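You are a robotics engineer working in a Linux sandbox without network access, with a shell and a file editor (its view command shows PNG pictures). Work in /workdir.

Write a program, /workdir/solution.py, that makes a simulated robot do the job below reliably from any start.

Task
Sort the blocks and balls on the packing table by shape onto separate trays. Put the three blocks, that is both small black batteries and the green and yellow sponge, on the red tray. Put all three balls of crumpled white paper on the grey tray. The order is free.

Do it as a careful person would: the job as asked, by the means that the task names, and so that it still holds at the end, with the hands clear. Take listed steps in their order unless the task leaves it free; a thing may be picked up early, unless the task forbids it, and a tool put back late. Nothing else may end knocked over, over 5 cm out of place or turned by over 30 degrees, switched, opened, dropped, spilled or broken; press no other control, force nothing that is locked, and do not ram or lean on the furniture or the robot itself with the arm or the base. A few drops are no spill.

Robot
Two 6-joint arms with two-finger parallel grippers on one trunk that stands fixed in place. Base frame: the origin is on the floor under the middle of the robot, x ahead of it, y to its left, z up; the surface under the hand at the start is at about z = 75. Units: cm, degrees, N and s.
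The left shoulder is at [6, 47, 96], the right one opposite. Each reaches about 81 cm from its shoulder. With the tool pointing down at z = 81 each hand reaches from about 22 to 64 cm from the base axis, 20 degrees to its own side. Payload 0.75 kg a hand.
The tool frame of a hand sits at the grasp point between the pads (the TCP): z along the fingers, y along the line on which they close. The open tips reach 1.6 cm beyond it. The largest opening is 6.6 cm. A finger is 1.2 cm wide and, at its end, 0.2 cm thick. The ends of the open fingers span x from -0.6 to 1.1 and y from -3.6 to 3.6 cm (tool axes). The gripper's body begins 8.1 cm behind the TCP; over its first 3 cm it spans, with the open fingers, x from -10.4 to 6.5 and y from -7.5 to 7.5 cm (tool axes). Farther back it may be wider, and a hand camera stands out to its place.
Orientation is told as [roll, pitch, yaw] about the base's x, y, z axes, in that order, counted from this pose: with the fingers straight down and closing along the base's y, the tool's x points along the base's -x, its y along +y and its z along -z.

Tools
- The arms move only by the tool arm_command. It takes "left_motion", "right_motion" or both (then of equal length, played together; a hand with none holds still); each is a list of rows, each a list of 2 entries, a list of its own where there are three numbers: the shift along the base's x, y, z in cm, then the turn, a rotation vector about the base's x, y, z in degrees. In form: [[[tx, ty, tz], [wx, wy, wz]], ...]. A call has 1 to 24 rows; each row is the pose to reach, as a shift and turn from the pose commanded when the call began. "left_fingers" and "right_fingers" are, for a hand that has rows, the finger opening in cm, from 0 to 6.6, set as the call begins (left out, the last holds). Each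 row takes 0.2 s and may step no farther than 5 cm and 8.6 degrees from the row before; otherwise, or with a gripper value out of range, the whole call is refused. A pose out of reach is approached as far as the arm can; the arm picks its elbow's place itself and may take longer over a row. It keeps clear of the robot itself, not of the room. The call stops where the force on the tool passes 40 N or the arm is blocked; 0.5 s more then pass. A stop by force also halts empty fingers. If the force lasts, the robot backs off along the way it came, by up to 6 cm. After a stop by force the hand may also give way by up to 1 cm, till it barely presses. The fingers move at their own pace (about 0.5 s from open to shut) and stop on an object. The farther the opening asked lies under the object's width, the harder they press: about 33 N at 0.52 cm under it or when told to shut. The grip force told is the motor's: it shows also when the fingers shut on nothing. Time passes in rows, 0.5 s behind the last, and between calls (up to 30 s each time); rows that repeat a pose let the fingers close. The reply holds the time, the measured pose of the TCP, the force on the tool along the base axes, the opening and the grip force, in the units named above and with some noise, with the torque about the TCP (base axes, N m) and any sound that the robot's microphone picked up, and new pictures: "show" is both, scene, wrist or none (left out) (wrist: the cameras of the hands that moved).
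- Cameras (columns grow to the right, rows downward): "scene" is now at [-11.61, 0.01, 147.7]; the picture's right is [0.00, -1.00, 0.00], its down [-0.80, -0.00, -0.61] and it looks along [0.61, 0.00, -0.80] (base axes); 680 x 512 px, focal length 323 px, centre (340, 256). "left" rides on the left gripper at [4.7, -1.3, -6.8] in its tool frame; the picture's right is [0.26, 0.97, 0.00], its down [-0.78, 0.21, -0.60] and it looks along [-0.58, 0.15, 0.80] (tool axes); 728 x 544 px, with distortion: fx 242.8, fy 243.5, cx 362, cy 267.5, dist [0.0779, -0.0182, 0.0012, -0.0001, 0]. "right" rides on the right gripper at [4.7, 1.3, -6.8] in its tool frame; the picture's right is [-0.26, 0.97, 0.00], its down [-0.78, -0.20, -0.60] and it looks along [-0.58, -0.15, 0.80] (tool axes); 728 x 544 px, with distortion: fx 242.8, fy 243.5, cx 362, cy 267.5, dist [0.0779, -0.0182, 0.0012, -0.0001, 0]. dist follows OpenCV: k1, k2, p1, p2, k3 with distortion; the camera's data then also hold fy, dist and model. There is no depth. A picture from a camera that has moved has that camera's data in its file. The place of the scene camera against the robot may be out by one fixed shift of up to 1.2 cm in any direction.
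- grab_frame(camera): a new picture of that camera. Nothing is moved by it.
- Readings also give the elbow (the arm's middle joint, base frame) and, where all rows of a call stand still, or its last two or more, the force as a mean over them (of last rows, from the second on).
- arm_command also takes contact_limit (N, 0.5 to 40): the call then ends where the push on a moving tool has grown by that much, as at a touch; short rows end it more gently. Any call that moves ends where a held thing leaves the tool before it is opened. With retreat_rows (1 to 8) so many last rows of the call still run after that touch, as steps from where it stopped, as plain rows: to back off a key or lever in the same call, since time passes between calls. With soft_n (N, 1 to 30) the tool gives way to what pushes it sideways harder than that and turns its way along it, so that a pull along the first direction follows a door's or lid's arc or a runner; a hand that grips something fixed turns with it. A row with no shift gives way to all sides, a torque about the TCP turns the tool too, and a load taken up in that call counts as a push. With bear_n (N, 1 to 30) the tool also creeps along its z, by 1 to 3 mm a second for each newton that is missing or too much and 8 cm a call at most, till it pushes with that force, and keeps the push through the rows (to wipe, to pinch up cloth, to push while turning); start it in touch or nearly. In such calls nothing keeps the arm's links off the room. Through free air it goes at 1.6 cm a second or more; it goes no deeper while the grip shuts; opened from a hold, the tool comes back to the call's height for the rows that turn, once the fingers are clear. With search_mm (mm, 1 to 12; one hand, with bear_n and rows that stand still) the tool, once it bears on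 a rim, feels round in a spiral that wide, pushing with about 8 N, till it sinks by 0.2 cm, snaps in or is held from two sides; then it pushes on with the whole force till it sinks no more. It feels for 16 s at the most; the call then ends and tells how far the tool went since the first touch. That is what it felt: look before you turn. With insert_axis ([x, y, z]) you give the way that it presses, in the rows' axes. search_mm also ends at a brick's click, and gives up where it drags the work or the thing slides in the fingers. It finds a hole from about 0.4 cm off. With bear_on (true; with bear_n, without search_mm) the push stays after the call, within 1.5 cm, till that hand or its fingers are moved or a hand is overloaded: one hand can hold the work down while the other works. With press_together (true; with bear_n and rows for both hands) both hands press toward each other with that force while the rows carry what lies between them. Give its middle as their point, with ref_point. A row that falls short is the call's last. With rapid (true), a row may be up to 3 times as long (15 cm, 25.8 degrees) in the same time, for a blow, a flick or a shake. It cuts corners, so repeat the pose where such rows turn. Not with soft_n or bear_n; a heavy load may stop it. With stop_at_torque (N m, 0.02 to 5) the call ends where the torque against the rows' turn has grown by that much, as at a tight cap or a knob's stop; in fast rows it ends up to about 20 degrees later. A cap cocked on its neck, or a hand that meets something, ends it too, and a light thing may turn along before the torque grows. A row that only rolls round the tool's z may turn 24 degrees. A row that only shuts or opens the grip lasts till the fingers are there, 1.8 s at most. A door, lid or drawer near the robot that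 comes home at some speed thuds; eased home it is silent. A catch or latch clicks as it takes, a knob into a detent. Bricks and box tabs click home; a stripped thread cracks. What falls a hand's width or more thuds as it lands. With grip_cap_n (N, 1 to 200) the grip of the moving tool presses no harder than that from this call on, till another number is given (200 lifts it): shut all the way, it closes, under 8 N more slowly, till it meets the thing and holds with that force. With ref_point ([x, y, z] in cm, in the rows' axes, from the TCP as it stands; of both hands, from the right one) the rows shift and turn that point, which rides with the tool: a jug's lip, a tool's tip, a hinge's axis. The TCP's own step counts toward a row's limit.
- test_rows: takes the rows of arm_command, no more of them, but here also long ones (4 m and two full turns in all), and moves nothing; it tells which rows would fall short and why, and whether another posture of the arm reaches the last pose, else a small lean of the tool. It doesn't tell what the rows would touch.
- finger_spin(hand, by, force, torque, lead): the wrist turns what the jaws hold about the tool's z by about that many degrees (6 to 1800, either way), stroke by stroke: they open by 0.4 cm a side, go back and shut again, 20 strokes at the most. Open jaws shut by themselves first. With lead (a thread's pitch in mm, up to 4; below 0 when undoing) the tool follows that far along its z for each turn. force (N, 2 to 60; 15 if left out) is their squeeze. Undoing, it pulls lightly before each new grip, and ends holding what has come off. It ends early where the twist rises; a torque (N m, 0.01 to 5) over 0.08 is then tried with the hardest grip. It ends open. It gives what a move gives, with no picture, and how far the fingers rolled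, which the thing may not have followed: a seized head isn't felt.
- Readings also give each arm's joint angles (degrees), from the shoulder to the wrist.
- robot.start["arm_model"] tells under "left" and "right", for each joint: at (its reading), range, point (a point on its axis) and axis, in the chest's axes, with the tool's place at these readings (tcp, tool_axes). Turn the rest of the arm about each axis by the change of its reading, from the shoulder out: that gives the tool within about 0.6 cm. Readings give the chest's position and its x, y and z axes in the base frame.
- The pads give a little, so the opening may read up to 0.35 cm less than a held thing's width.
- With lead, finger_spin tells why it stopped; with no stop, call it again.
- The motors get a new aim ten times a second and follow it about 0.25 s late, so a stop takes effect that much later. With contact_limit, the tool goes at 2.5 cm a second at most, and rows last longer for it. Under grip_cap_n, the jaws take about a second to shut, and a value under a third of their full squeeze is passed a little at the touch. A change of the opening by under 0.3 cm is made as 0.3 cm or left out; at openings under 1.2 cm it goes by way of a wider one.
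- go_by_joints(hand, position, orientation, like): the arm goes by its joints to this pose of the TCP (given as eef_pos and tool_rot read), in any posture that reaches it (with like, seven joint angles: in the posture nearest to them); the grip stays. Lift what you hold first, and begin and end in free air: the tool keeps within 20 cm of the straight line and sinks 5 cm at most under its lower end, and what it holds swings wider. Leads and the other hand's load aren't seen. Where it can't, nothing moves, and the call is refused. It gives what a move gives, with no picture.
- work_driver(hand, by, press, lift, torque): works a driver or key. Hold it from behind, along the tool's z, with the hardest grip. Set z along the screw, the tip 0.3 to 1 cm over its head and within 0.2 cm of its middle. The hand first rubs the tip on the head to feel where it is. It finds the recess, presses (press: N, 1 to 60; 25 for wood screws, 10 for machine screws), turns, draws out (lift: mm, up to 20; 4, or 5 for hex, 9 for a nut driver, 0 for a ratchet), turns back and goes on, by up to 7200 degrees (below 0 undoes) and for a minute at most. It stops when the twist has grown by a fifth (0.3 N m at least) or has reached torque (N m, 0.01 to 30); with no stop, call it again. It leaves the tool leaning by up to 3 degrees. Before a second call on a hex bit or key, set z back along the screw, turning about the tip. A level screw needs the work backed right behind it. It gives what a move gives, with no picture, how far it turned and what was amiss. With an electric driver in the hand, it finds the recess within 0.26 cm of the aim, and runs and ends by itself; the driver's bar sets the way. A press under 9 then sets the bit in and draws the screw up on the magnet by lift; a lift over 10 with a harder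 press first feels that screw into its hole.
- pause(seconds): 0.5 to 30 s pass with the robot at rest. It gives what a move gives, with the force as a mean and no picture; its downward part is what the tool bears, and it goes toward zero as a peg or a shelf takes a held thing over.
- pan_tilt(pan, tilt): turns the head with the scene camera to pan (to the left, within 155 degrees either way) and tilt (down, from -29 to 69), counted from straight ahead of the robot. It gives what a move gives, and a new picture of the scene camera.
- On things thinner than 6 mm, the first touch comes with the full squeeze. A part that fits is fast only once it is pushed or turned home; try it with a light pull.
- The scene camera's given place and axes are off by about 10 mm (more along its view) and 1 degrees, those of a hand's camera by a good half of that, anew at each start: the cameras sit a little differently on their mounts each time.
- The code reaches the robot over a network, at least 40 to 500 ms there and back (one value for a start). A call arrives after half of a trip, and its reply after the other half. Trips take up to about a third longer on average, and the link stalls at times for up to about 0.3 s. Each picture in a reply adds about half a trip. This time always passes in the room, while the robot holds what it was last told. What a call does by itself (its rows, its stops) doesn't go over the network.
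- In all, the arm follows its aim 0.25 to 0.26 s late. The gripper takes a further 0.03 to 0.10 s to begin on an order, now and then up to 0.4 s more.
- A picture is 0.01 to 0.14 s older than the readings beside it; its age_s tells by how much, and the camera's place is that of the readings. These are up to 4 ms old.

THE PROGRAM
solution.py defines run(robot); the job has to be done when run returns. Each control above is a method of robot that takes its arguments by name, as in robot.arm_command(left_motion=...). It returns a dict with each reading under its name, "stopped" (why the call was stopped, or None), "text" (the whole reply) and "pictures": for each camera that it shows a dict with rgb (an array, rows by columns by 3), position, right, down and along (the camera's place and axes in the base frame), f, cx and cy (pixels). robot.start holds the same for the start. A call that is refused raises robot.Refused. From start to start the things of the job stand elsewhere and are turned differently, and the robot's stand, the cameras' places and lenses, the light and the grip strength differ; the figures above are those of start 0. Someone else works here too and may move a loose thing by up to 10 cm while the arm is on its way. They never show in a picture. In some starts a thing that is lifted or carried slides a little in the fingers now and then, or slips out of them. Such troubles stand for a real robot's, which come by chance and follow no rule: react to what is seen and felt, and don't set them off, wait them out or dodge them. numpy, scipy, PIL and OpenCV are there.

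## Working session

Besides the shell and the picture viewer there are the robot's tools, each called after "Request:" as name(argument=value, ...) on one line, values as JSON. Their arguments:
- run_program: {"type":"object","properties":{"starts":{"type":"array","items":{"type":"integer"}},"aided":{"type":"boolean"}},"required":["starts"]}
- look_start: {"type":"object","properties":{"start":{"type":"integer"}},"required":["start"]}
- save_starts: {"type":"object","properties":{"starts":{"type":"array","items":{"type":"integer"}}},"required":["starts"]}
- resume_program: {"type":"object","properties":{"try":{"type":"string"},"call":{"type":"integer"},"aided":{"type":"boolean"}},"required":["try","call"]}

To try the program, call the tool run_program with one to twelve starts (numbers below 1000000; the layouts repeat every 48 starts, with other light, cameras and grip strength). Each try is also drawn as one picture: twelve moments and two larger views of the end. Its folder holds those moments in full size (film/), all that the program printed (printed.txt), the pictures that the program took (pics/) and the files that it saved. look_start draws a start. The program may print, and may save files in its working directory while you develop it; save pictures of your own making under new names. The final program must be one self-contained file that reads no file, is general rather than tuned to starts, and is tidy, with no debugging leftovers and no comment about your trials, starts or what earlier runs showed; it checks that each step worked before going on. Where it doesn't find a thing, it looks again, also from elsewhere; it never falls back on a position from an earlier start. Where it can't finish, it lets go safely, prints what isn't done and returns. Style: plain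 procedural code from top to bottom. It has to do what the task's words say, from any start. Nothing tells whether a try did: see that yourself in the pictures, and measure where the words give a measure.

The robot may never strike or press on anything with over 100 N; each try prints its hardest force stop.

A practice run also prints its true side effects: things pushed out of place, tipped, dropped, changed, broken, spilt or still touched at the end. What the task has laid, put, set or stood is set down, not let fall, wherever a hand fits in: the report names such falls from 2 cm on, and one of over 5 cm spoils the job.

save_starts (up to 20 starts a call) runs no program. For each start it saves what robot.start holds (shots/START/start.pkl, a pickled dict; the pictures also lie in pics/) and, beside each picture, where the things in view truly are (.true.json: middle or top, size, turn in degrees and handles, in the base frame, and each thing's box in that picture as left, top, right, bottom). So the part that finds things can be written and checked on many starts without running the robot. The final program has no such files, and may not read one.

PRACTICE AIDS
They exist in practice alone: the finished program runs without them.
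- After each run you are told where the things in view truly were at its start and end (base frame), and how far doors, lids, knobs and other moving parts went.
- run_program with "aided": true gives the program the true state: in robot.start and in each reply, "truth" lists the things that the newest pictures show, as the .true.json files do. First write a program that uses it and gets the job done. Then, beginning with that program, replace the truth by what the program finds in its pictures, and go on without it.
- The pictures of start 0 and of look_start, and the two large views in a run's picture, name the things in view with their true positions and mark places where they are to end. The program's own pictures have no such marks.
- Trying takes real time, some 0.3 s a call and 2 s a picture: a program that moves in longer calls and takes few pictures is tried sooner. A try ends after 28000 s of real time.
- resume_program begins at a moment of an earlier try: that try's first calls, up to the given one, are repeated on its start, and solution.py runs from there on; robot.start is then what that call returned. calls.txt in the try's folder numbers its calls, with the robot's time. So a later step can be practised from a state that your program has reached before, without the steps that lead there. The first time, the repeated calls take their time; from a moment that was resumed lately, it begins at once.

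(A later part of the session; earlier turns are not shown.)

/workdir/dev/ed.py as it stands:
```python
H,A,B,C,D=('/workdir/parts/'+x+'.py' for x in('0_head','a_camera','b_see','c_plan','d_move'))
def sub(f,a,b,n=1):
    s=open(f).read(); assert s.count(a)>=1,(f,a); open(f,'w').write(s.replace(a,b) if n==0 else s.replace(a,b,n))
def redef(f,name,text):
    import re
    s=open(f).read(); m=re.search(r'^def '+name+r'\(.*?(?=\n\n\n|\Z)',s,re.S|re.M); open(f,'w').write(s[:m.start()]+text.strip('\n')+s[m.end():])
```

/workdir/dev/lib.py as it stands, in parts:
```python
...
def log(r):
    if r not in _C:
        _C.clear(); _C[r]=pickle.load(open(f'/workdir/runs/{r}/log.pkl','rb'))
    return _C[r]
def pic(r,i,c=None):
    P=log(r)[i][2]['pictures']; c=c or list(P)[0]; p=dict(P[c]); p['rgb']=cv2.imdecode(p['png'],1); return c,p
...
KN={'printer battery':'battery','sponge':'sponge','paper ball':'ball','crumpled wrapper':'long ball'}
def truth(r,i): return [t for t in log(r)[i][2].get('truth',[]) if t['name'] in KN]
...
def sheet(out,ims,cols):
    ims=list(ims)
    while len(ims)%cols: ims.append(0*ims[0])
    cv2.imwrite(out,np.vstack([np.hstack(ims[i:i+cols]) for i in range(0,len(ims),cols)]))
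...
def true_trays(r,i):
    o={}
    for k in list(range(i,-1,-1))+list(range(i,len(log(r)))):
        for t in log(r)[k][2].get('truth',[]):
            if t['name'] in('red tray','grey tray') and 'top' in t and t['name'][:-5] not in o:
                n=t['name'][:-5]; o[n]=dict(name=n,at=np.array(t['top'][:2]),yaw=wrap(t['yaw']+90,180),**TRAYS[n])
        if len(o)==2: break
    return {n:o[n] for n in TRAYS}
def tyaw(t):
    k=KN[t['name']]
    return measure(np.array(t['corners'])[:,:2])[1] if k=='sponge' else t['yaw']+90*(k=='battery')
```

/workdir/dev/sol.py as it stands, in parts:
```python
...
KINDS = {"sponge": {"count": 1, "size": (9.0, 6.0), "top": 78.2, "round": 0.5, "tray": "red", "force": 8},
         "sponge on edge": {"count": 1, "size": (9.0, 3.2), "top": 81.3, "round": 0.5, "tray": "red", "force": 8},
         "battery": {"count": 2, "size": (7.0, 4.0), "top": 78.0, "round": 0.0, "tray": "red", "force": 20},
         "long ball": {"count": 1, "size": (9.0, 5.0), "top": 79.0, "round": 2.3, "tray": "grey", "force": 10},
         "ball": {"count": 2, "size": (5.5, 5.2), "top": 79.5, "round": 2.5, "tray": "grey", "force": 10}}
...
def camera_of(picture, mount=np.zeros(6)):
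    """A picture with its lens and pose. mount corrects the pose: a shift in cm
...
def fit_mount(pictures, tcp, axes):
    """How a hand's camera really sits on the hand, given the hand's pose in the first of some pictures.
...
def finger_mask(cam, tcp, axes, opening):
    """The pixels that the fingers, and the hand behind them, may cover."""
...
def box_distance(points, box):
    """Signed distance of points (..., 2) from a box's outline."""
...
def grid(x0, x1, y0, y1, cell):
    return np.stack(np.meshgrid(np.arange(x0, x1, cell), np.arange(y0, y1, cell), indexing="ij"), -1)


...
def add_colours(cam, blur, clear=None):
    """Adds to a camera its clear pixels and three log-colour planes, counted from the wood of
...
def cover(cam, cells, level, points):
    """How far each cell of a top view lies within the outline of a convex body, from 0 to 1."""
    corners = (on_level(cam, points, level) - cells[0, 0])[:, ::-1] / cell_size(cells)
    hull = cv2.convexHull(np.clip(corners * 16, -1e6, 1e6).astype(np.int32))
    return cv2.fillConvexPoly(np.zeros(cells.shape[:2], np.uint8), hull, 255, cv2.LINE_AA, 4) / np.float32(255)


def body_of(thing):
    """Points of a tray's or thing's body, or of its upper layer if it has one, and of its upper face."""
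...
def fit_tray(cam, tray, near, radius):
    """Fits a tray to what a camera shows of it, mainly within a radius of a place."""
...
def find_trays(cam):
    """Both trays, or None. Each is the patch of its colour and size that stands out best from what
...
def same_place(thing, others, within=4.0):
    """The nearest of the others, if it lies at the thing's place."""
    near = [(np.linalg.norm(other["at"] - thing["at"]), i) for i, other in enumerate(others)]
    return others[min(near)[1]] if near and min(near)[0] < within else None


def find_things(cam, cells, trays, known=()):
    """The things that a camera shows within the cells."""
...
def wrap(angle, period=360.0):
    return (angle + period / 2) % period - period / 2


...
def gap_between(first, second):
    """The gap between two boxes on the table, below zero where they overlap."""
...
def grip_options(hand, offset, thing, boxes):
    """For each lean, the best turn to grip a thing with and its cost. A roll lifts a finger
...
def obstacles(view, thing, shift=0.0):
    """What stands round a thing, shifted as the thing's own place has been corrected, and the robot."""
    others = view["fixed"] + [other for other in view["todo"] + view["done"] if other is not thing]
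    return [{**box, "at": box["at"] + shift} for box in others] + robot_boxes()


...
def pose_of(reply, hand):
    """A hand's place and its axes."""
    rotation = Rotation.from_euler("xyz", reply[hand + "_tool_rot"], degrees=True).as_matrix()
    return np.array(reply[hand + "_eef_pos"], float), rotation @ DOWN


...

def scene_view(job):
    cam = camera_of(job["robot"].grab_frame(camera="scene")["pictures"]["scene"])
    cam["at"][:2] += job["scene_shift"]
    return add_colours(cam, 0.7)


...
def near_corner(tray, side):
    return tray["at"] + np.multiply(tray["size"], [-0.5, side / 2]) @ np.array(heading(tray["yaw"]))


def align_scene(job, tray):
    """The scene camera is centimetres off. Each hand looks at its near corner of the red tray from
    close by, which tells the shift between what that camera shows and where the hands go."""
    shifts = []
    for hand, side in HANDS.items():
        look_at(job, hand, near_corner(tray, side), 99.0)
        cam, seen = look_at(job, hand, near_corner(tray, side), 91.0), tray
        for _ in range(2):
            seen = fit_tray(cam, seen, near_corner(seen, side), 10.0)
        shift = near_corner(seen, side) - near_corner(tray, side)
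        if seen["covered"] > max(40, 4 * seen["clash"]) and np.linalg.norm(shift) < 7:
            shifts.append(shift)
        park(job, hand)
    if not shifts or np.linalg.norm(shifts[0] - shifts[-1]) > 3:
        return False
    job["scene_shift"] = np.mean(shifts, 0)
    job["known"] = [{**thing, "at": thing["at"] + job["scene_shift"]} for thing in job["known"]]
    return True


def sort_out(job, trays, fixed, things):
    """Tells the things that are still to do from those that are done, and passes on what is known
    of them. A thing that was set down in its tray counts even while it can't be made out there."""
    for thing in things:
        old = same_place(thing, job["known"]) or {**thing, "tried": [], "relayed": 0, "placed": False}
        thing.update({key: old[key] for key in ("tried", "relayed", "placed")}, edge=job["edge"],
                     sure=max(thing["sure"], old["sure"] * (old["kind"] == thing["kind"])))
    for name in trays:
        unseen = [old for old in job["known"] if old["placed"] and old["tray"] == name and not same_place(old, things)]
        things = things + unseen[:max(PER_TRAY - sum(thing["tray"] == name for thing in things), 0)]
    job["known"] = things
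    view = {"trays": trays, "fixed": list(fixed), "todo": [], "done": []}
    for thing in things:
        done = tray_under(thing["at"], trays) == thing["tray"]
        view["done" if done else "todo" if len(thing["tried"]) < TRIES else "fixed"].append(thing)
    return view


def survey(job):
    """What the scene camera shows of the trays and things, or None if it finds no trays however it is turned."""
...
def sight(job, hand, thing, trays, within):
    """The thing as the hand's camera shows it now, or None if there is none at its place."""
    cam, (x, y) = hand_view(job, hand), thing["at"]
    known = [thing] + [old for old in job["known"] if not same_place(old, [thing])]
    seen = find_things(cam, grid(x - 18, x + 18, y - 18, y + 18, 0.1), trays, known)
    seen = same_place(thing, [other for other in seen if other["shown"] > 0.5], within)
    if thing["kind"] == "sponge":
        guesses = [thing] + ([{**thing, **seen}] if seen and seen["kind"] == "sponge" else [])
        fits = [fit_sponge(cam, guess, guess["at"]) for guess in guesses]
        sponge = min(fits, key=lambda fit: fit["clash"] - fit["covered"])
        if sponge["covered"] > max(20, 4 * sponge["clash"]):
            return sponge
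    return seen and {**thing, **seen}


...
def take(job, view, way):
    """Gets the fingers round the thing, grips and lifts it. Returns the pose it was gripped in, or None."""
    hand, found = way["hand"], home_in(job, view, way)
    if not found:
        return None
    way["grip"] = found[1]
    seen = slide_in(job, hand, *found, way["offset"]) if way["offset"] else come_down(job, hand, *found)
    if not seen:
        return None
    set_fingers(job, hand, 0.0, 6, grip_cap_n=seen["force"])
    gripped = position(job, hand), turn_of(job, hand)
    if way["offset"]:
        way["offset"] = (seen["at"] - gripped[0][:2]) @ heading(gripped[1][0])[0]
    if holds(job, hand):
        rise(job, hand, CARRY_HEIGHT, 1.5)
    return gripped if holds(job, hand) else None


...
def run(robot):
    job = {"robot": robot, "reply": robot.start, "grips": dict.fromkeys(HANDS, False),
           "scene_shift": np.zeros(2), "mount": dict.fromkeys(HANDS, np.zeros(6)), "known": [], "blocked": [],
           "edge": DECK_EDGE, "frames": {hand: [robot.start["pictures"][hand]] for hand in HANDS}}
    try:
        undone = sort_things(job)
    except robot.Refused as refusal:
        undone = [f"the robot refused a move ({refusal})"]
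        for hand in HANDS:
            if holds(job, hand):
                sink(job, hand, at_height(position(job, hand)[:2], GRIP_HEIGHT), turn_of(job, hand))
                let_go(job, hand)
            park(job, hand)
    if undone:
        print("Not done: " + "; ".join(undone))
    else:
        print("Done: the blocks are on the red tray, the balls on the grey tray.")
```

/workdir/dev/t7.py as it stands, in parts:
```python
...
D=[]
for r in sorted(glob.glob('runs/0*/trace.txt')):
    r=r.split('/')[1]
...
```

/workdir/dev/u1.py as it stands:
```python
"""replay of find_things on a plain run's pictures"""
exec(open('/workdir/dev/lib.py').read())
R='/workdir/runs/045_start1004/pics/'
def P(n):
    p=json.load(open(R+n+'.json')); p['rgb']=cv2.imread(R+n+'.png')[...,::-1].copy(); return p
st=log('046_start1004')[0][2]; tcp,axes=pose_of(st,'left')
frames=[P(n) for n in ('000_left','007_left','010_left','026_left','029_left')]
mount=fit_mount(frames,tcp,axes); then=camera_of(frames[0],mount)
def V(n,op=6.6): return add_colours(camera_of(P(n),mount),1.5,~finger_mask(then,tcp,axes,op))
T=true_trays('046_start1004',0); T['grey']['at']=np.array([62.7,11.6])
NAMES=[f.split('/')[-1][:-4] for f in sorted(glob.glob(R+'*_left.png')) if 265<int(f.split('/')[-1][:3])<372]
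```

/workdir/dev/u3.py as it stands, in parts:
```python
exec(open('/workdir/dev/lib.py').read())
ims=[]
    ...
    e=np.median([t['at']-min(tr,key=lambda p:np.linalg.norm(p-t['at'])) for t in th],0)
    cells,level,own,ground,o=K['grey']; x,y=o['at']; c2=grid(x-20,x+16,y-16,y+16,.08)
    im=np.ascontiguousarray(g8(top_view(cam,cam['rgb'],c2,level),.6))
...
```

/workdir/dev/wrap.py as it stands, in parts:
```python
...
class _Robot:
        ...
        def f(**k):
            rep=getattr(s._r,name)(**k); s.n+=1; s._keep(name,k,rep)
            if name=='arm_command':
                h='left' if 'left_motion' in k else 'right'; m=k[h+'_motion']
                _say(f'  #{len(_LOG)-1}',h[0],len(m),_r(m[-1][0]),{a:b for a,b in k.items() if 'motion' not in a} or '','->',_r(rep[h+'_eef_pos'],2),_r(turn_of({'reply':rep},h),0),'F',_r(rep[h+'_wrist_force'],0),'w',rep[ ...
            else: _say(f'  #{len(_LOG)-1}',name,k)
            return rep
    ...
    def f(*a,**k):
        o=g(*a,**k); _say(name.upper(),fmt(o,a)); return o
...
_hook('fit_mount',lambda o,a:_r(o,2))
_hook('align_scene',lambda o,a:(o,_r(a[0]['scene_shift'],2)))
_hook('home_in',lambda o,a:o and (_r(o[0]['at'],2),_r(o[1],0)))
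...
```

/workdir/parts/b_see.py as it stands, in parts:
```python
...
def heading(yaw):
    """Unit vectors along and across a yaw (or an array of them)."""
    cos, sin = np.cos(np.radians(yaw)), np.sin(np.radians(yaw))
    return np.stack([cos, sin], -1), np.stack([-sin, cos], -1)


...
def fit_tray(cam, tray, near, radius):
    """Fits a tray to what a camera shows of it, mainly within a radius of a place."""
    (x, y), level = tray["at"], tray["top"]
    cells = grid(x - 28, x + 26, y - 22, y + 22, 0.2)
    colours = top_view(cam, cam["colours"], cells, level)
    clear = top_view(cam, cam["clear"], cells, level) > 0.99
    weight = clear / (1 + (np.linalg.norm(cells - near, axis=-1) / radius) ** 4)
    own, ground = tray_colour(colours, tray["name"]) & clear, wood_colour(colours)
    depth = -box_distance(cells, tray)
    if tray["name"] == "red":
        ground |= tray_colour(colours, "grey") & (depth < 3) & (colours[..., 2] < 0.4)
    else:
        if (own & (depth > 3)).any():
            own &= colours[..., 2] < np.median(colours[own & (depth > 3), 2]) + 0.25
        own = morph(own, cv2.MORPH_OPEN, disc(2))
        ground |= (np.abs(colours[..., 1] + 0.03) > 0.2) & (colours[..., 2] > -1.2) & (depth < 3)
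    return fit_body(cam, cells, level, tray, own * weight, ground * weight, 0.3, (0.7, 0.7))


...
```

View /tmp/a.png

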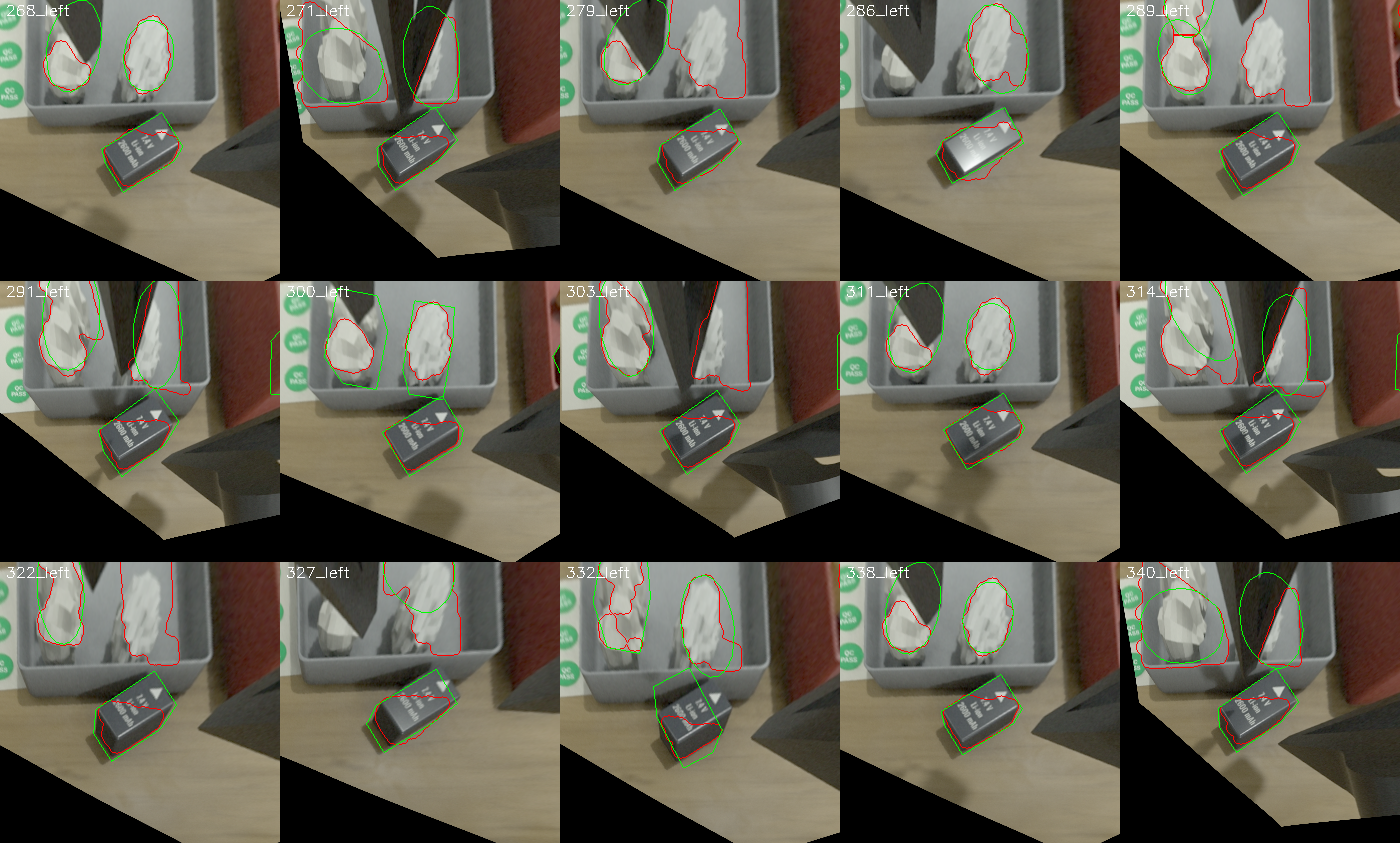

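```bash
cd /workdir && sed -i 's/c2=grid(x-20,x+16,y-16,y+16,.08)/c2=grid(x-20,x+16.5,y-16,y+16.5,.08)[:450,:400]/' dev/u3.py && python3 dev/u3.py 046_start1001 046_start1004 035_start223 044_start333 044_start318 038_start276
```

```text
(no output)
```

View /tmp/a.png

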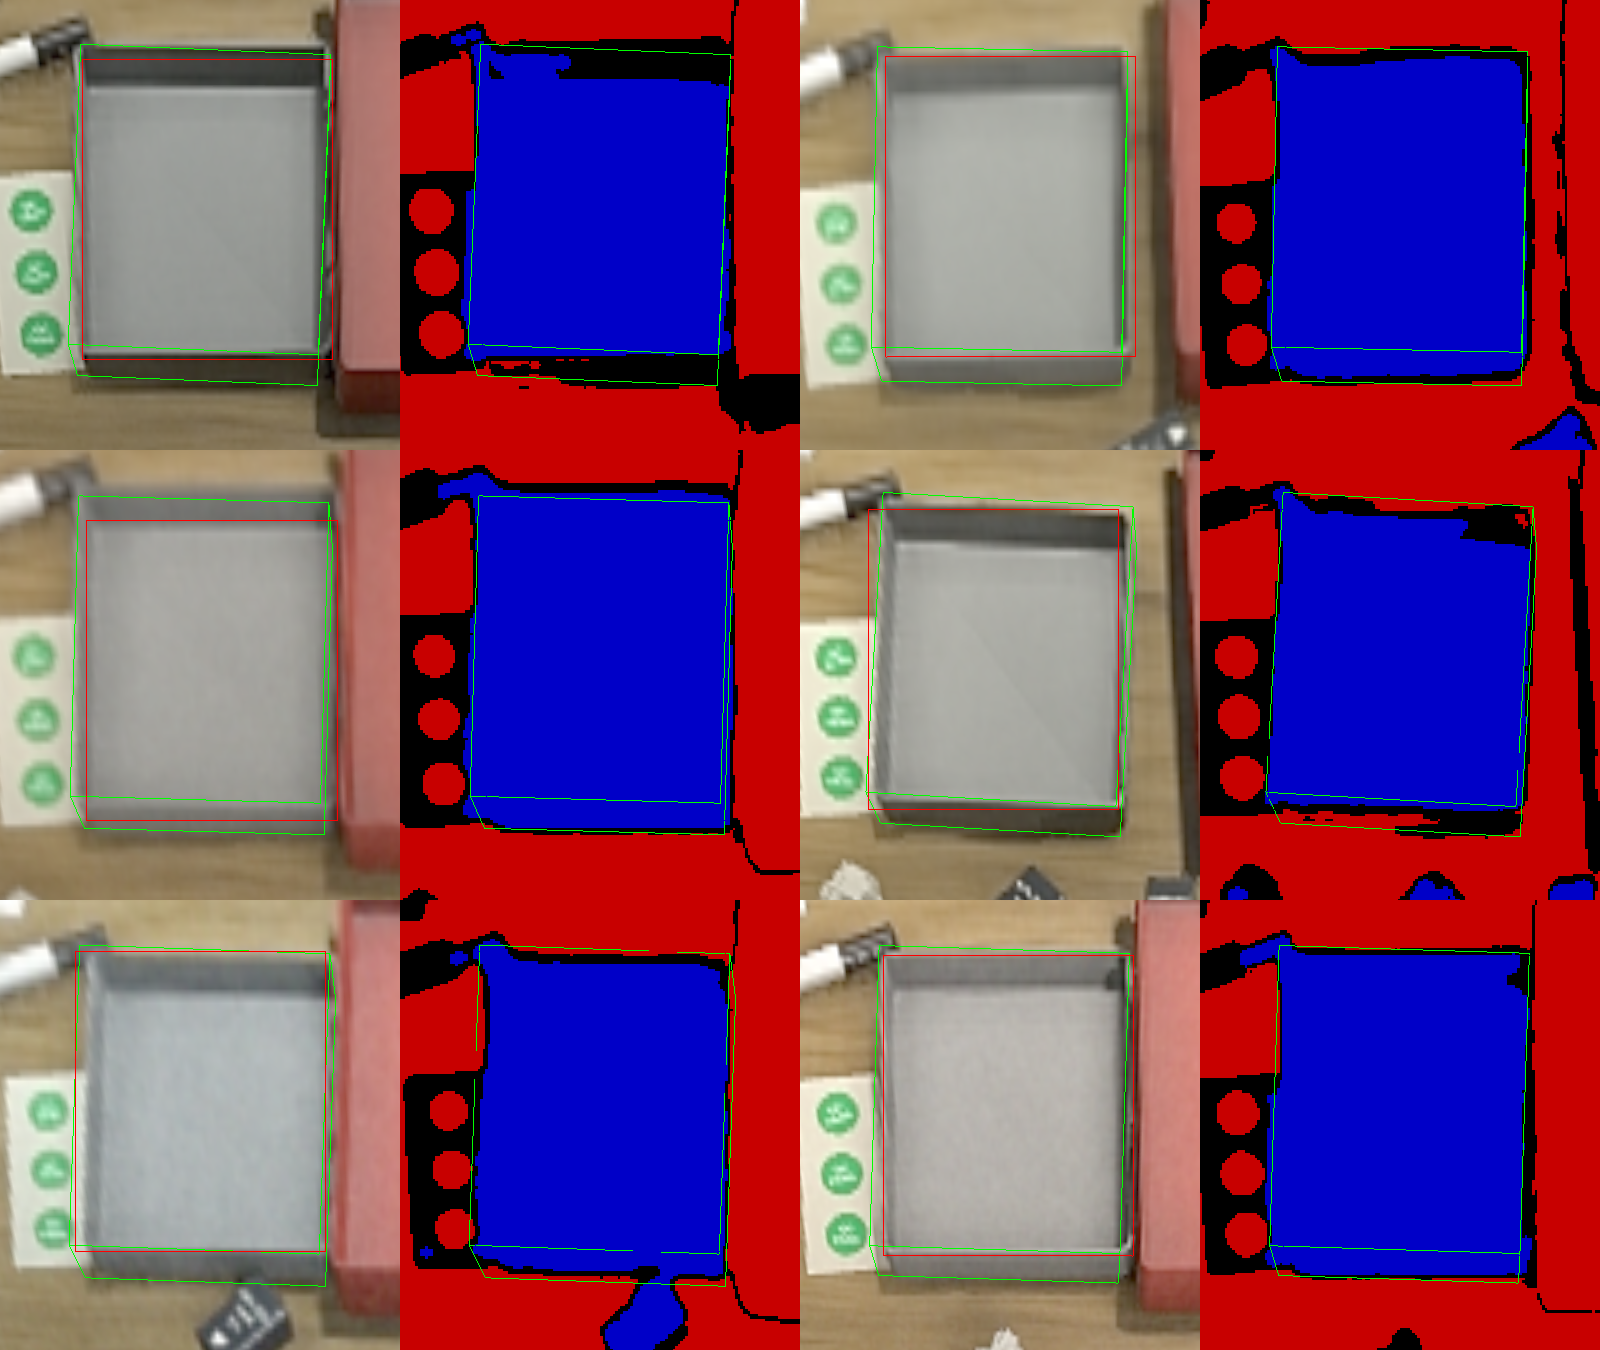

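```bash
cd /workdir && cat > dev/u4.py <<'E'
exec(open('/workdir/dev/u1.py').read())
tr,ar=pose_of(st,'right'); fr=[P(n) for n in('000_right','015_right','017_right')]; mr=fit_mount(fr,tr,ar)
VR=lambda n: add_colours(camera_of(P(n),mr),1.5,~finger_mask(camera_of(fr[0],mr),tr,ar,6.6))
tray=find_trays(add_colours(camera_of(P('005_scene')),.7))['red']; sh=[]
for cam,side in((V('010_left'),1),(VR('017_right'),-1)):
    seen=tray
    for _ in range(2): seen=fit_tray(cam,seen,near_corner(seen,side),10.)
    sh.append(near_corner(seen,side)-near_corner(tray,side))
print(sh)
class Rb:
    start=st
    def grab_frame(s,camera): return {'pictures':{camera:P(s.n)}}
rb=Rb(); job=dict(robot=rb,reply={**st,'left_width':6.6},scene_shift=np.mean(sh,0),mount={'left':mount},frames={'left':frames},known=[],blocked=[])
files=[f.split('/')[-1][:-4] for f in sorted(glob.glob(R+'*.png')) if 264<int(f.split('/')[-1][:3])<350]
for n in files:
    rb.n=n
    if 'scene' in n:
        v=survey(job); print(n,{k:(t['at'],round(t['yaw'],1)) for k,t in v['trays'].items()},[(t['kind'],t['at'],round(t['yaw'])) for t in v['todo']]); th=v['todo'][0]; s=th
    else:
        o=sight(job,'left',s,v['trays'],5.)
        if o:
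            d=o['at']-th['at']; c=grip_options('left',0,o,obstacles(v,th,d if np.linalg.norm(d)<2 else 0.))[0].min(); s=o
        print('   ',n,o and (o['kind'],o['at'],round(o['yaw']),round(float(o['shown']),2),round(c,1)))
E
python3 dev/u4.py
```

```text
[array([-4.87,  3.73]), array([-3.94,  3.09])]
265_scene {'red': (array([ 64.44, -11.79]), np.float64(3.5)), 'grey': (array([60.19, 13.23]), np.float64(-2.5))} [('battery', array([44.68, 10.26]), 140)]
    268_left ('battery', array([45.45,  8.95]), 124, 0.53, np.float64(2.8))
    271_left None
276_scene {'red': (array([ 64.35, -11.85]), np.float64(3.6)), 'grey': (array([60.21, 13.23]), np.float64(-2.5))} [('battery', array([44.71, 10.28]), 141)]
    279_left None
282_scene {'red': (array([ 64.45, -11.83]), np.float64(3.6)), 'grey': (array([60.24, 13.25]), np.float64(-2.3))} [('battery', array([44.66, 10.29]), 140)]
    286_left ('battery', array([46.07,  8.97]), 131, 0.74, np.float64(1.7))
    289_left ('battery', array([45.45,  9.19]), -51, 0.52, np.float64(1.9))
    291_left None
297_scene {'red': (array([ 64.42, -11.82]), np.float64(3.4)), 'grey': (array([60.25, 13.24]), np.float64(-2.5))} [('battery', array([44.74, 10.33]), 138)]
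    300_left ('battery', array([45.33,  8.93]), 128, 0.56, np.float64(2.2))
    303_left None
308_scene {'red': (array([ 64.41, -11.76]), np.float64(3.5)), 'grey': (array([60.23, 13.24]), np.float64(-2.6))} [('battery', array([44.78, 10.26]), 141)]
    311_left ('battery', array([45.51,  8.83]), 123, 0.57, np.float64(4.0))
    314_left None
319_scene {'red': (array([ 64.45, -11.79]), np.float64(3.6)), 'grey': (array([60.18, 13.22]), np.float64(-2.3))} [('battery', array([44.77, 10.28]), 142)]
    322_left None
324_scene {'red': (array([ 64.42, -11.83]), np.float64(3.6)), 'grey': (array([60.2 , 13.21]), np.float64(-2.5))} [('battery', array([44.68, 10.28]), 141)]
    327_left None
329_scene {'red': (array([ 64.4 , -11.84]), np.float64(3.4)), 'grey': (array([60.18, 13.22]), np.float64(-2.3))} [('battery', array([44.52, 10.34]), 138)]
    332_left None
334_scene {'red': (array([ 64.44, -11.82]), np.float64(3.6)), 'grey': (array([60.18, 13.25]), np.float64(-2.4))} [('battery', array([44.78, 10.27]), 142)]
    338_left ('battery', array([45.46,  9.05]), 126, 0.53, np.float64(3.8))
    340_left None
345_scene {'red': (array([ 64.41, -11.8 ]), np.float64(3.6)), 'grey': (array([60.25, 13.22]), np.float64(-2.5))} [('battery', array([44.71, 10.34]), 139)]
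    348_left None
```

```bash
cd /workdir && cat > dev/u5.py <<'E'
"""grey tray against the red one, over many scene pictures"""
exec(open('/workdir/dev/lib.py').read())
import os
if not os.path.exists('/tmp/S.pkl'):
    S=[]
    for r in sorted(glob.glob('runs/0*/trace.txt')):
        r=r.split('/')[1]
        if int(r[:3]) not in (34,35,38,44,46): continue
        ii=[i for i,(n,k,d) in enumerate(log(r)) if i>10 and 'scene' in d['pictures']]
        for i in (ii[0],ii[2],ii[-1]): S.append((r,i,pic(r,i)[1],true_trays(r,i)))
    pickle.dump(S,open('/tmp/S.pkl','wb'))
S=pickle.load(open('/tmp/S.pkl','rb'))
src=open('/workdir/parts/b_see.py').read()
A='''            own &= colours[..., 2] < np.median(colours[own & (depth > 3), 2]) + 0.25
'''
VAR={'old':A}
for d in(0.5,1.0,1.5):
    VAR[f'bright{d}']=f'''            bright = colours[..., 2] > np.median(colours[own & (depth > 3), 2]) + 0.25
            own, ground = own & ~bright, ground | bright & (depth < {d})
'''
for k in sys.argv[1:]:
    exec(src.replace(A,VAR[k])); o=[]
    for r,i,p,tt in S:
        T=find_trays(add_colours(camera_of(p),.7)); e={n:(T[n]['at']-7*heading(T[n]['yaw'])[0])-(tt[n]['at']-7*heading(tt[n]['yaw'])[0]) for n in T}
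        o.append([*(e['grey']-e['red']),T['grey']['yaw']-tt['grey']['yaw'],T['red']['yaw']-tt['red']['yaw']])
    o=np.array(o)
    for j in range(3): print(k,j,o[j::3].mean(0),o[j::3].std(0),np.abs(o[j::3]).max(0))
E
python3 dev/u5.py old; (python3 dev/u5.py bright0.5 bright1.5 > /tmp/o1 & python3 dev/u5.py bright1.0 > /tmp/o2; wait; cat /tmp/o1 /tmp/o2)
cat > dev/u6.py <<'E'
"""moves by the other person"""
exec(open('/workdir/dev/lib.py').read())
for f in sorted(glob.glob('runs/0*/trace.txt')):
    r=f.split('/')[1]
    if int(r[:3])<17: continue
    L=open(f).read().split('\n'); prev=None; touched=False
    try:
      for j,l in enumerate(L):
        if l.startswith('HOME_IN') and 'None' not in l: touched=True
        if l.startswith('SURVEY'):
            i=int(L[j-1].split()[0][1:]); S=truth(r,i)
            if prev and S and not touched:
                for t in S:
                    ds=[np.linalg.norm(np.subtract(t['centre'],q['centre'])) for q in prev]
                    if min(ds)>1:
                        was=[q for q in prev if q['name']==t['name'] and min(np.linalg.norm(np.subtract(u['centre'],q['centre'])) for u in S)>1]
                        tt=true_trays(r,i); B=lambda t:{**KINDS[KN[t['name']]],'at':np.array(t['centre'][:2]),'yaw':tyaw(t)}
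                        if was: print(r,t['name'],was[0]['centre'][:2],t['centre'][:2],round(np.linalg.norm(np.subtract(t['centre'],was[0]['centre'])),1),'tray gap',[round(float(gap_between(B(t),x)),1) for x in tt.values()],'things',round(min(float(gap_between(B(t),B(u))) for u in S if u is not t),1))
            prev=S; touched=False
    except Exception as e: pass
E
python3 dev/u6.py
```

```text
old 0 [ 0.18  0.35 -1.28  0.02] [0.45 0.39 0.96 0.76] [1.28 1.5  3.29 1.84]
old 1 [ 0.2   0.3  -1.14 -0.01] [0.45 0.35 0.92 0.74] [1.35 1.24 3.09 1.86]
old 2 [ 0.22  0.19 -0.99 -0.05] [0.45 0.32 0.88 0.74] [1.2  1.01 2.87 1.61]
bright0.5 0 [ 0.18  0.24 -1.15  0.02] [0.44 0.42 0.85 0.76] [1.3  1.46 2.88 1.84]
bright0.5 1 [ 0.2   0.21 -1.08 -0.01] [0.45 0.38 0.89 0.74] [1.36 1.26 2.82 1.86]
bright0.5 2 [ 0.22  0.06 -0.71 -0.05] [0.45 0.34 0.89 0.74] [1.2  0.97 2.57 1.61]
bright1.5 0 [ 0.18  0.24 -1.17  0.02] [0.44 0.42 0.87 0.76] [1.3  1.46 2.88 1.84]
bright1.5 1 [ 0.21  0.2  -1.07 -0.01] [0.46 0.39 0.91 0.74] [1.48 1.26 2.82 1.86]
bright1.5 2 [ 0.23  0.05 -0.73 -0.05] [0.45 0.35 0.92 0.74] [1.2  0.97 2.57 1.61]
bright1.0 0 [ 0.18  0.24 -1.18  0.02] [0.44 0.42 0.85 0.76] [1.3  1.46 2.88 1.84]
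bright1.0 1 [ 0.21  0.2  -1.09 -0.01] [0.46 0.39 0.88 0.74] [1.48 1.26 2.82 1.86]
bright1.0 2 [ 0.23  0.05 -0.73 -0.05] [0.45 0.35 0.92 0.74] [1.2  0.97 2.57 1.61]
028_start28 printer battery [37.4, -24.4] [38.6, -17.5] 7.0 tray gap [0.8, 12.4] things 7.5
028_start4 printer battery [40.9, 8.3] [32.9, 11.0] 8.4 tray gap [12.9, 15.6] things 17.7
029_start45 printer battery [29.7, -2.5] [37.2, -5.3] 8.0 tray gap [3.9, 11.1] things 6.8
030_start96 printer battery [42.1, 16.1] [43.5, 21.6] 5.7 tray gap [8.9, 3.7] things 6.8
034_start155 printer battery [28.3, -26.6] [24.4, -34.2] 8.5 tray gap [19.0, 37.5] things 7.8
034_start160 printer battery [31.7, -12.9] [37.8, -11.7] 6.2 tray gap [2.8, 11.3] things 7.7
038_start283 printer battery [35.9, 5.9] [34.5, 0.9] 5.2 tray gap [4.5, 7.5] things 10.1
044_start327 printer battery [42.7, -16.2] [39.4, -11.9] 5.4 tray gap [4.6, 13.9] things 1.2
044_start333 printer battery [37.5, 14.6] [38.0, 23.9] 9.3 tray gap [20.1, 4.1] things 8.7
046_start1003 printer battery [23.6, -20.9] [25.9, -27.9] 7.4 tray gap [14.4, 31.9] things 10.8
```

```bash
cd /workdir && python3 - <<'E'
exec(open('dev/ed.py').read())
sub(D,'''    cam["at"][:2] += job["scene_shift"]
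''','''    cam["at"][:2] += scene_shift(job)
''')
sub(D,'''def scene_view(job):
''','''def scene_shift(job):
    """From what the scene camera shows to where the hands find it, by all measurements so far."""
    return np.median(job["shifts"], 0) if job["shifts"] else np.zeros(2)


def scene_view(job):
''')
sub(D,'''    job["scene_shift"] = np.mean(shifts, 0)
    job["known"] = [{**thing, "at": thing["at"] + job["scene_shift"]} for thing in job["known"]]
''','''    job["shifts"].append(np.mean(shifts, 0))
    job["known"] = [{**thing, "at": thing["at"] + scene_shift(job)} for thing in job["known"]]
''')
sub(D,'''def sort_out(job''','''def realign_scene(job, way, found):
    """Where a hand finds a thing tells the scene camera's shift anew, unless the thing has been moved.
    The place to put it follows."""
    error, before = found["at"] - way["thing"]["at"], scene_shift(job)
    if np.linalg.norm(error) < 3.5:
        job["shifts"].append(before + error)
        way["put"] = way["put"][0] + scene_shift(job) - before, way["put"][1]


def sort_out(job''')
sub(D,'''    way["grip"] = found[1]
''','''    way["grip"] = found[1]
    realign_scene(job, way, found[0])
''')
sub(D,'''"scene_shift": np.zeros(2), "mount"''','''"shifts": [], "mount"''')
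sub(D,'''    known = [thing] + [old for old in job["known"] if not same_place(old, [thing])]
''','''    if box_distance(thing["at"], trays["grey"]) < 10:
        trays = {**trays, "grey": fit_tray(cam, trays["grey"], thing["at"], 12.0)}
    known = [thing] + [old for old in job["known"] if not same_place(old, [thing])]
''')
E
sed -i "s/_r(a\[0\]\['scene_shift'\],2)/_r(scene_shift(a[0]),2)/" dev/wrap.py
echo "_hook('realign_scene',lambda o,a:(_r(a[0]['shifts'][-1],2),_r(scene_shift(a[0]),2),_r(a[1]['put'][0],2)))" > /tmp/l; sed -i "/^_hook('align_scene'/r /tmp/l" dev/wrap.py
sed -i "s/scene_shift=np.mean(sh,0)/shifts=[np.mean(sh,0)]/" dev/u4.py; python3 dev/u4.py | cut -c1-150
cat > dev/u7.py <<'E'
exec(open('/workdir/dev/u1.py').read())
for n in NAMES[:15]:
    cam=V(n); o=[]
    for d in((0,0),(-2.5,1.5),(2,-1.5),(-2,-2),(2,2)):
        t0=time.time(); g=fit_tray(cam,{**T['grey'],'at':T['grey']['at']+d,'yaw':-2.},np.array([46.,9.]),12.); dt=time.time()-t0
        th=same_place({'at':np.array([46.,9.])},find_things(cam,grid(28,64,-9,27,.1),{**T,'grey':g}))
        o.append(f"{g['at'].round(1)}{g['yaw']:+.0f} "+(f"{th['kind'][:3]} {th['shown']:.2f} {wrap(th['yaw'],180):.0f}" if th else 'None'))
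    print(n,*o,sep=' | ')
print(dt)
E
python3 dev/u7.py
```

```text
[array([-4.87,  3.73]), array([-3.94,  3.09])]
265_scene {'red': (array([ 64.44, -11.79]), np.float64(3.5)), 'grey': (array([60.19, 13.23]), np.float64(-2.5))} [('battery', array([44.68, 10.26]), 1
    268_left None
    271_left None
276_scene {'red': (array([ 64.35, -11.85]), np.float64(3.6)), 'grey': (array([60.21, 13.23]), np.float64(-2.5))} [('battery', array([44.71, 10.28]), 1
    279_left None
282_scene {'red': (array([ 64.45, -11.83]), np.float64(3.6)), 'grey': (array([60.24, 13.25]), np.float64(-2.3))} [('battery', array([44.66, 10.29]), 1
    286_left None
    289_left None
    291_left None
297_scene {'red': (array([ 64.42, -11.82]), np.float64(3.4)), 'grey': (array([60.25, 13.24]), np.float64(-2.5))} [('battery', array([44.74, 10.33]), 1
    300_left ('battery', array([45.35,  8.97]), -60, 0.75, np.float64(4.0))
    303_left ('battery', array([45.74,  9.18]), -51, 0.63, np.float64(2.1))
308_scene {'red': (array([ 64.41, -11.76]), np.float64(3.5)), 'grey': (array([60.23, 13.24]), np.float64(-2.6))} [('battery', array([44.78, 10.26]), 1
    311_left ('battery', array([45.57,  8.85]), 121, 0.75, np.float64(4.1))
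    314_left None
319_scene {'red': (array([ 64.45, -11.79]), np.float64(3.6)), 'grey': (array([60.18, 13.22]), np.float64(-2.3))} [('battery', array([44.77, 10.28]), 1
    322_left None
324_scene {'red': (array([ 64.42, -11.83]), np.float64(3.6)), 'grey': (array([60.2 , 13.21]), np.float64(-2.5))} [('battery', array([44.68, 10.28]), 1
    327_left None
329_scene {'red': (array([ 64.4 , -11.84]), np.float64(3.4)), 'grey': (array([60.18, 13.22]), np.float64(-2.3))} [('battery', array([44.52, 10.34]), 1
    332_left None
334_scene {'red': (array([ 64.44, -11.82]), np.float64(3.6)), 'grey': (array([60.18, 13.25]), np.float64(-2.4))} [('battery', array([44.78, 10.27]), 1
    338_left None
    340_left None
345_scene {'red': (array([ 64.41, -11.8 ]), np.float64(3.6)), 'grey': (array([60.25, 13.22]), np.float64(-2.5))} [('battery', array([44.71, 10.34]), 1
    348_left None
268_left | [58.4  9.3]-37 None | [58.4  9.1]-39 None | [58.3  9.1]-39 None | [58.4  9.3]-37 None | [58.4  9.3]-37 None
271_left | [58.6  9.9]-35 None | [60.9 11.2]+0 bat 0.48 -51 | [62.8 11.4]+3 bat 0.75 -56 | [61.7 10.7]-3 bat 0.55 -52 | [58.6  9.9]-35 None
279_left | [58.9  8.9]-37 None | [58.9  9. ]-37 None | [58.9  8.9]-38 None | [58.9  8.9]-38 None | [58.9  8.9]-38 None
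286_left | [59.7  8.9]-33 None | [59.6  9. ]-33 None | [59.8  8.9]-33 None | [59.7  8.9]-33 None | [59.6  8.8]-34 None
289_left | [58.5 10.1]-34 None | [58.6 10. ]-34 None | [58.6  9.9]-35 None | [58.6 10. ]-35 None | [58.6 10. ]-34 None
291_left | [60. 11.]+2 None | [60. 11.]+1 None | [60.2 11. ]+2 bat 0.37 -42 | [60.1 10.8]+1 None | [58.2 12.1]+46 None
300_left | [61.5 11.4]-1 bat 0.78 -60 | [61.4 11.4]-1 bat 0.77 -60 | [61.5 11.3]-1 bat 0.78 -60 | [61.3 11. ]-4 bat 0.74 -60 | [61.5 11.3]-2 bat 0.77 -60
303_left | [61.6 10.8]+2 bat 0.66 -52 | [61.1 11. ]+5 bat 0.60 -50 | [61.9 10.8]+2 bat 0.69 -54 | [60.5 10.6]-13 bat 0.38 -36 | [61.6 11. ]+3 bat 0.66 -53
311_left | [61.3 10.7]-3 bat 0.78 -61 | [61.3 10.7]-4 bat 0.77 -62 | [61.3 10.5]-5 bat 0.76 -61 | [61.2 10.4]-5 bat 0.75 -61 | [58.6 11.2]+55 None
314_left | [58.9 10.3]-29 None | [58.9 10.3]-30 None | [58.9 10.3]-29 None | [58.9 10.3]-29 None | [60.7 11.3]+5 bat 0.60 -49
322_left | [58.6  9.7]-40 None | [58.5  9.7]-39 None | [58.5  9.6]-40 None | [58.5  9.6]-40 None | [58.5  9.7]-39 None
327_left | [59.3  8.8]-40 None | [59.2  8.9]-40 None | [59.4  8.8]-39 None | [59.2  8.9]-40 None | [59.2  8.9]-40 None
332_left | [58.2 10.1]-37 None | [58.3 10.1]-36 None | [58.4 10.1]-36 None | [58.3 10.1]-36 None | [58.2 12.3]+49 None
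338_left | [58.4  9.3]-38 None | [58.4  9.2]-39 None | [58.4  9.2]-39 None | [58.4  9.3]-38 None | [58.4  9.3]-38 None
340_left | [58.7  9.7]-36 None | [60.9 11. ]-2 bat 0.45 -50 | [62.9 11.3]+2 bat 0.76 -56 | [61.6 10.8]-3 bat 0.55 -52 | [58.6  9.7]-37 None
0.13467979431152344
```

```bash
cd /workdir && cat > dev/u8.py <<'E'
exec(open('/workdir/dev/u1.py').read())
_f=fit_body; K=[]
def fit_body(cam,cells,level,thing,own,ground,*a,**k):
    if 'name' in thing: own=own*(np.linalg.norm(cells-[45,10],axis=-1)>6.5)
    o=_f(cam,cells,level,thing,own,ground,*a,**k); K.append((cells,level,own,ground,o)); return o
ims=[]
for n in NAMES[:15]:
    cam=V(n); o=[]
    for d in((0,0),(-2.5,1.5),(2,-1.5),(-2,-2),(2,2)):
        g=fit_tray(cam,{**T['grey'],'at':T['grey']['at']+d,'yaw':-2.},np.array([46.,9.]),float(sys.argv[1])); k=K[-1]
        th=same_place({'at':np.array([46.,9.])},find_things(cam,grid(28,64,-9,27,.1),{**T,'grey':g}))
        o.append(f"{g['at'].round(1)}{g['yaw']:+.0f} "+(f"{th['kind'][:3]} {th['shown']:.2f} {wrap(th['yaw'],180):.0f}" if th else 'None'))
    print(n,*o,sep=' | ')
    cells,level,own,ground,o=k; im=(np.dstack([own>0,0*own,ground>0])*200).astype(np.uint8)
    for b in body_of(o): cv2.drawContours(im,cv2.findContours((cover(cam,cells,level,b)>.5).astype(np.uint8),0,1)[0],-1,(0,255,0),1)
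    ims.append(np.ascontiguousarray(im[:270,:220][::-1,::-1]))
sheet('/tmp/a.png',ims,5)
E
python3 dev/u8.py 20
```

```text
268_left | [62.  11.4]+0 bat 0.84 -59 | [61.9 11.4]+1 bat 0.83 -58 | [62.  11.4]+1 bat 0.84 -59 | [62.  11.3]-0 bat 0.84 -59 | [62.  11.4]-0 bat 0.84 -59
271_left | [62.6 11.9]+5 bat 0.75 -55 | [62.4 11.9]+6 bat 0.73 -55 | [63.3 11.8]+7 bat 0.83 -56 | [62.9 11.9]+6 bat 0.79 -55 | [62.7 12. ]+6 bat 0.77 -56
279_left | [62.4 11.3]-1 bat 0.77 -59 | [62.1 11.2]-3 bat 0.72 -58 | [62.5 11.3]-1 bat 0.80 -59 | [62.3 11.4]-1 bat 0.77 -59 | [62.2 11.3]-2 bat 0.75 -59
286_left | [62.5 10.9]-3 bat 0.84 -62 | [62.5 10.9]-3 bat 0.82 -62 | [62.5 10.8]-4 bat 0.82 -62 | [62.4 10.8]-4 bat 0.82 -61 | [62.5 10.9]-3 bat 0.83 -62
289_left | [61.9 11.2]-2 bat 0.77 -57 | [61.7 11.1]-4 bat 0.73 -57 | [61.9 11.1]-0 bat 0.79 -57 | [61.7 11. ]-2 bat 0.74 -57 | [61.9 11.2]+1 bat 0.79 -57
291_left | [62.3 11.5]+5 bat 0.69 -54 | [62.2 11.5]+5 bat 0.67 -53 | [62.2 11.5]+5 bat 0.67 -53 | [62.2 11.4]+4 bat 0.67 -53 | [62.4 12. ]+7 bat 0.72 -54
300_left | [61.8 11.5]+1 bat 0.78 -59 | [61.7 11.5]+1 bat 0.78 -59 | [61.7 11.5]+1 bat 0.78 -59 | [61.7 11.5]+1 bat 0.78 -59 | [61.7 11.5]+1 bat 0.78 -59
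303_left | [62.3 11.8]+8 bat 0.77 -55 | [62.2 11.8]+9 bat 0.77 -54 | [62.3 11.7]+8 bat 0.77 -55 | [62.3 11.7]+8 bat 0.77 -55 | [62.2 11.8]+9 bat 0.77 -54
311_left | [61.8 11.2]+1 bat 0.87 -60 | [61.7 11.3]+1 bat 0.86 -59 | [61.8 11.2]+1 bat 0.86 -60 | [61.8 11.2]+1 bat 0.86 -59 | [61.8 11.2]+1 bat 0.87 -60
314_left | [62.5 12.1]+7 bat 0.80 -54 | [62.5 12.1]+7 bat 0.80 -53 | [62.6 12.1]+7 bat 0.81 -53 | [62.5 12.1]+7 bat 0.80 -53 | [62.6 12.1]+7 bat 0.82 -53
322_left | [62.1 12. ]+1 bat 0.65 -55 | [62.  11.9]+1 bat 0.65 -53 | [62.1 11.8]+0 bat 0.65 -55 | [62.  11.8]-0 bat 0.64 -53 | [62.1 11.8]-0 bat 0.65 -55
327_left | [62.7 11.1]-3 bat 0.73 -58 | [62.6 11.1]-6 bat 0.69 -58 | [62.7 11. ]-4 bat 0.72 -58 | [62.6 11. ]-4 bat 0.71 -59 | [62.7 11.1]-4 bat 0.73 -59
332_left | [61.6 11.4]-1 bat 0.51 28 | [61.7 11.4]-0 bat 0.51 28 | [61.6 11.5]-0 bat 0.51 28 | [61.5 11.4]-1 bat 0.51 28 | [61.6 11.5]-0 bat 0.51 28
338_left | [61.9 11.5]+1 bat 0.82 -59 | [61.9 11.5]+1 bat 0.82 -59 | [62.  11.4]+1 bat 0.82 -58 | [61.9 11.5]+1 bat 0.82 -59 | [62.  11.6]+1 bat 0.83 -59
340_left | [62.6 11.6]+3 bat 0.73 -55 | [62.5 11.7]+4 bat 0.72 -55 | [63.3 11.4]+5 bat 0.83 -56 | [62.7 11.6]+4 bat 0.75 -55 | [62.7 11.7]+4 bat 0.74 -56
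```

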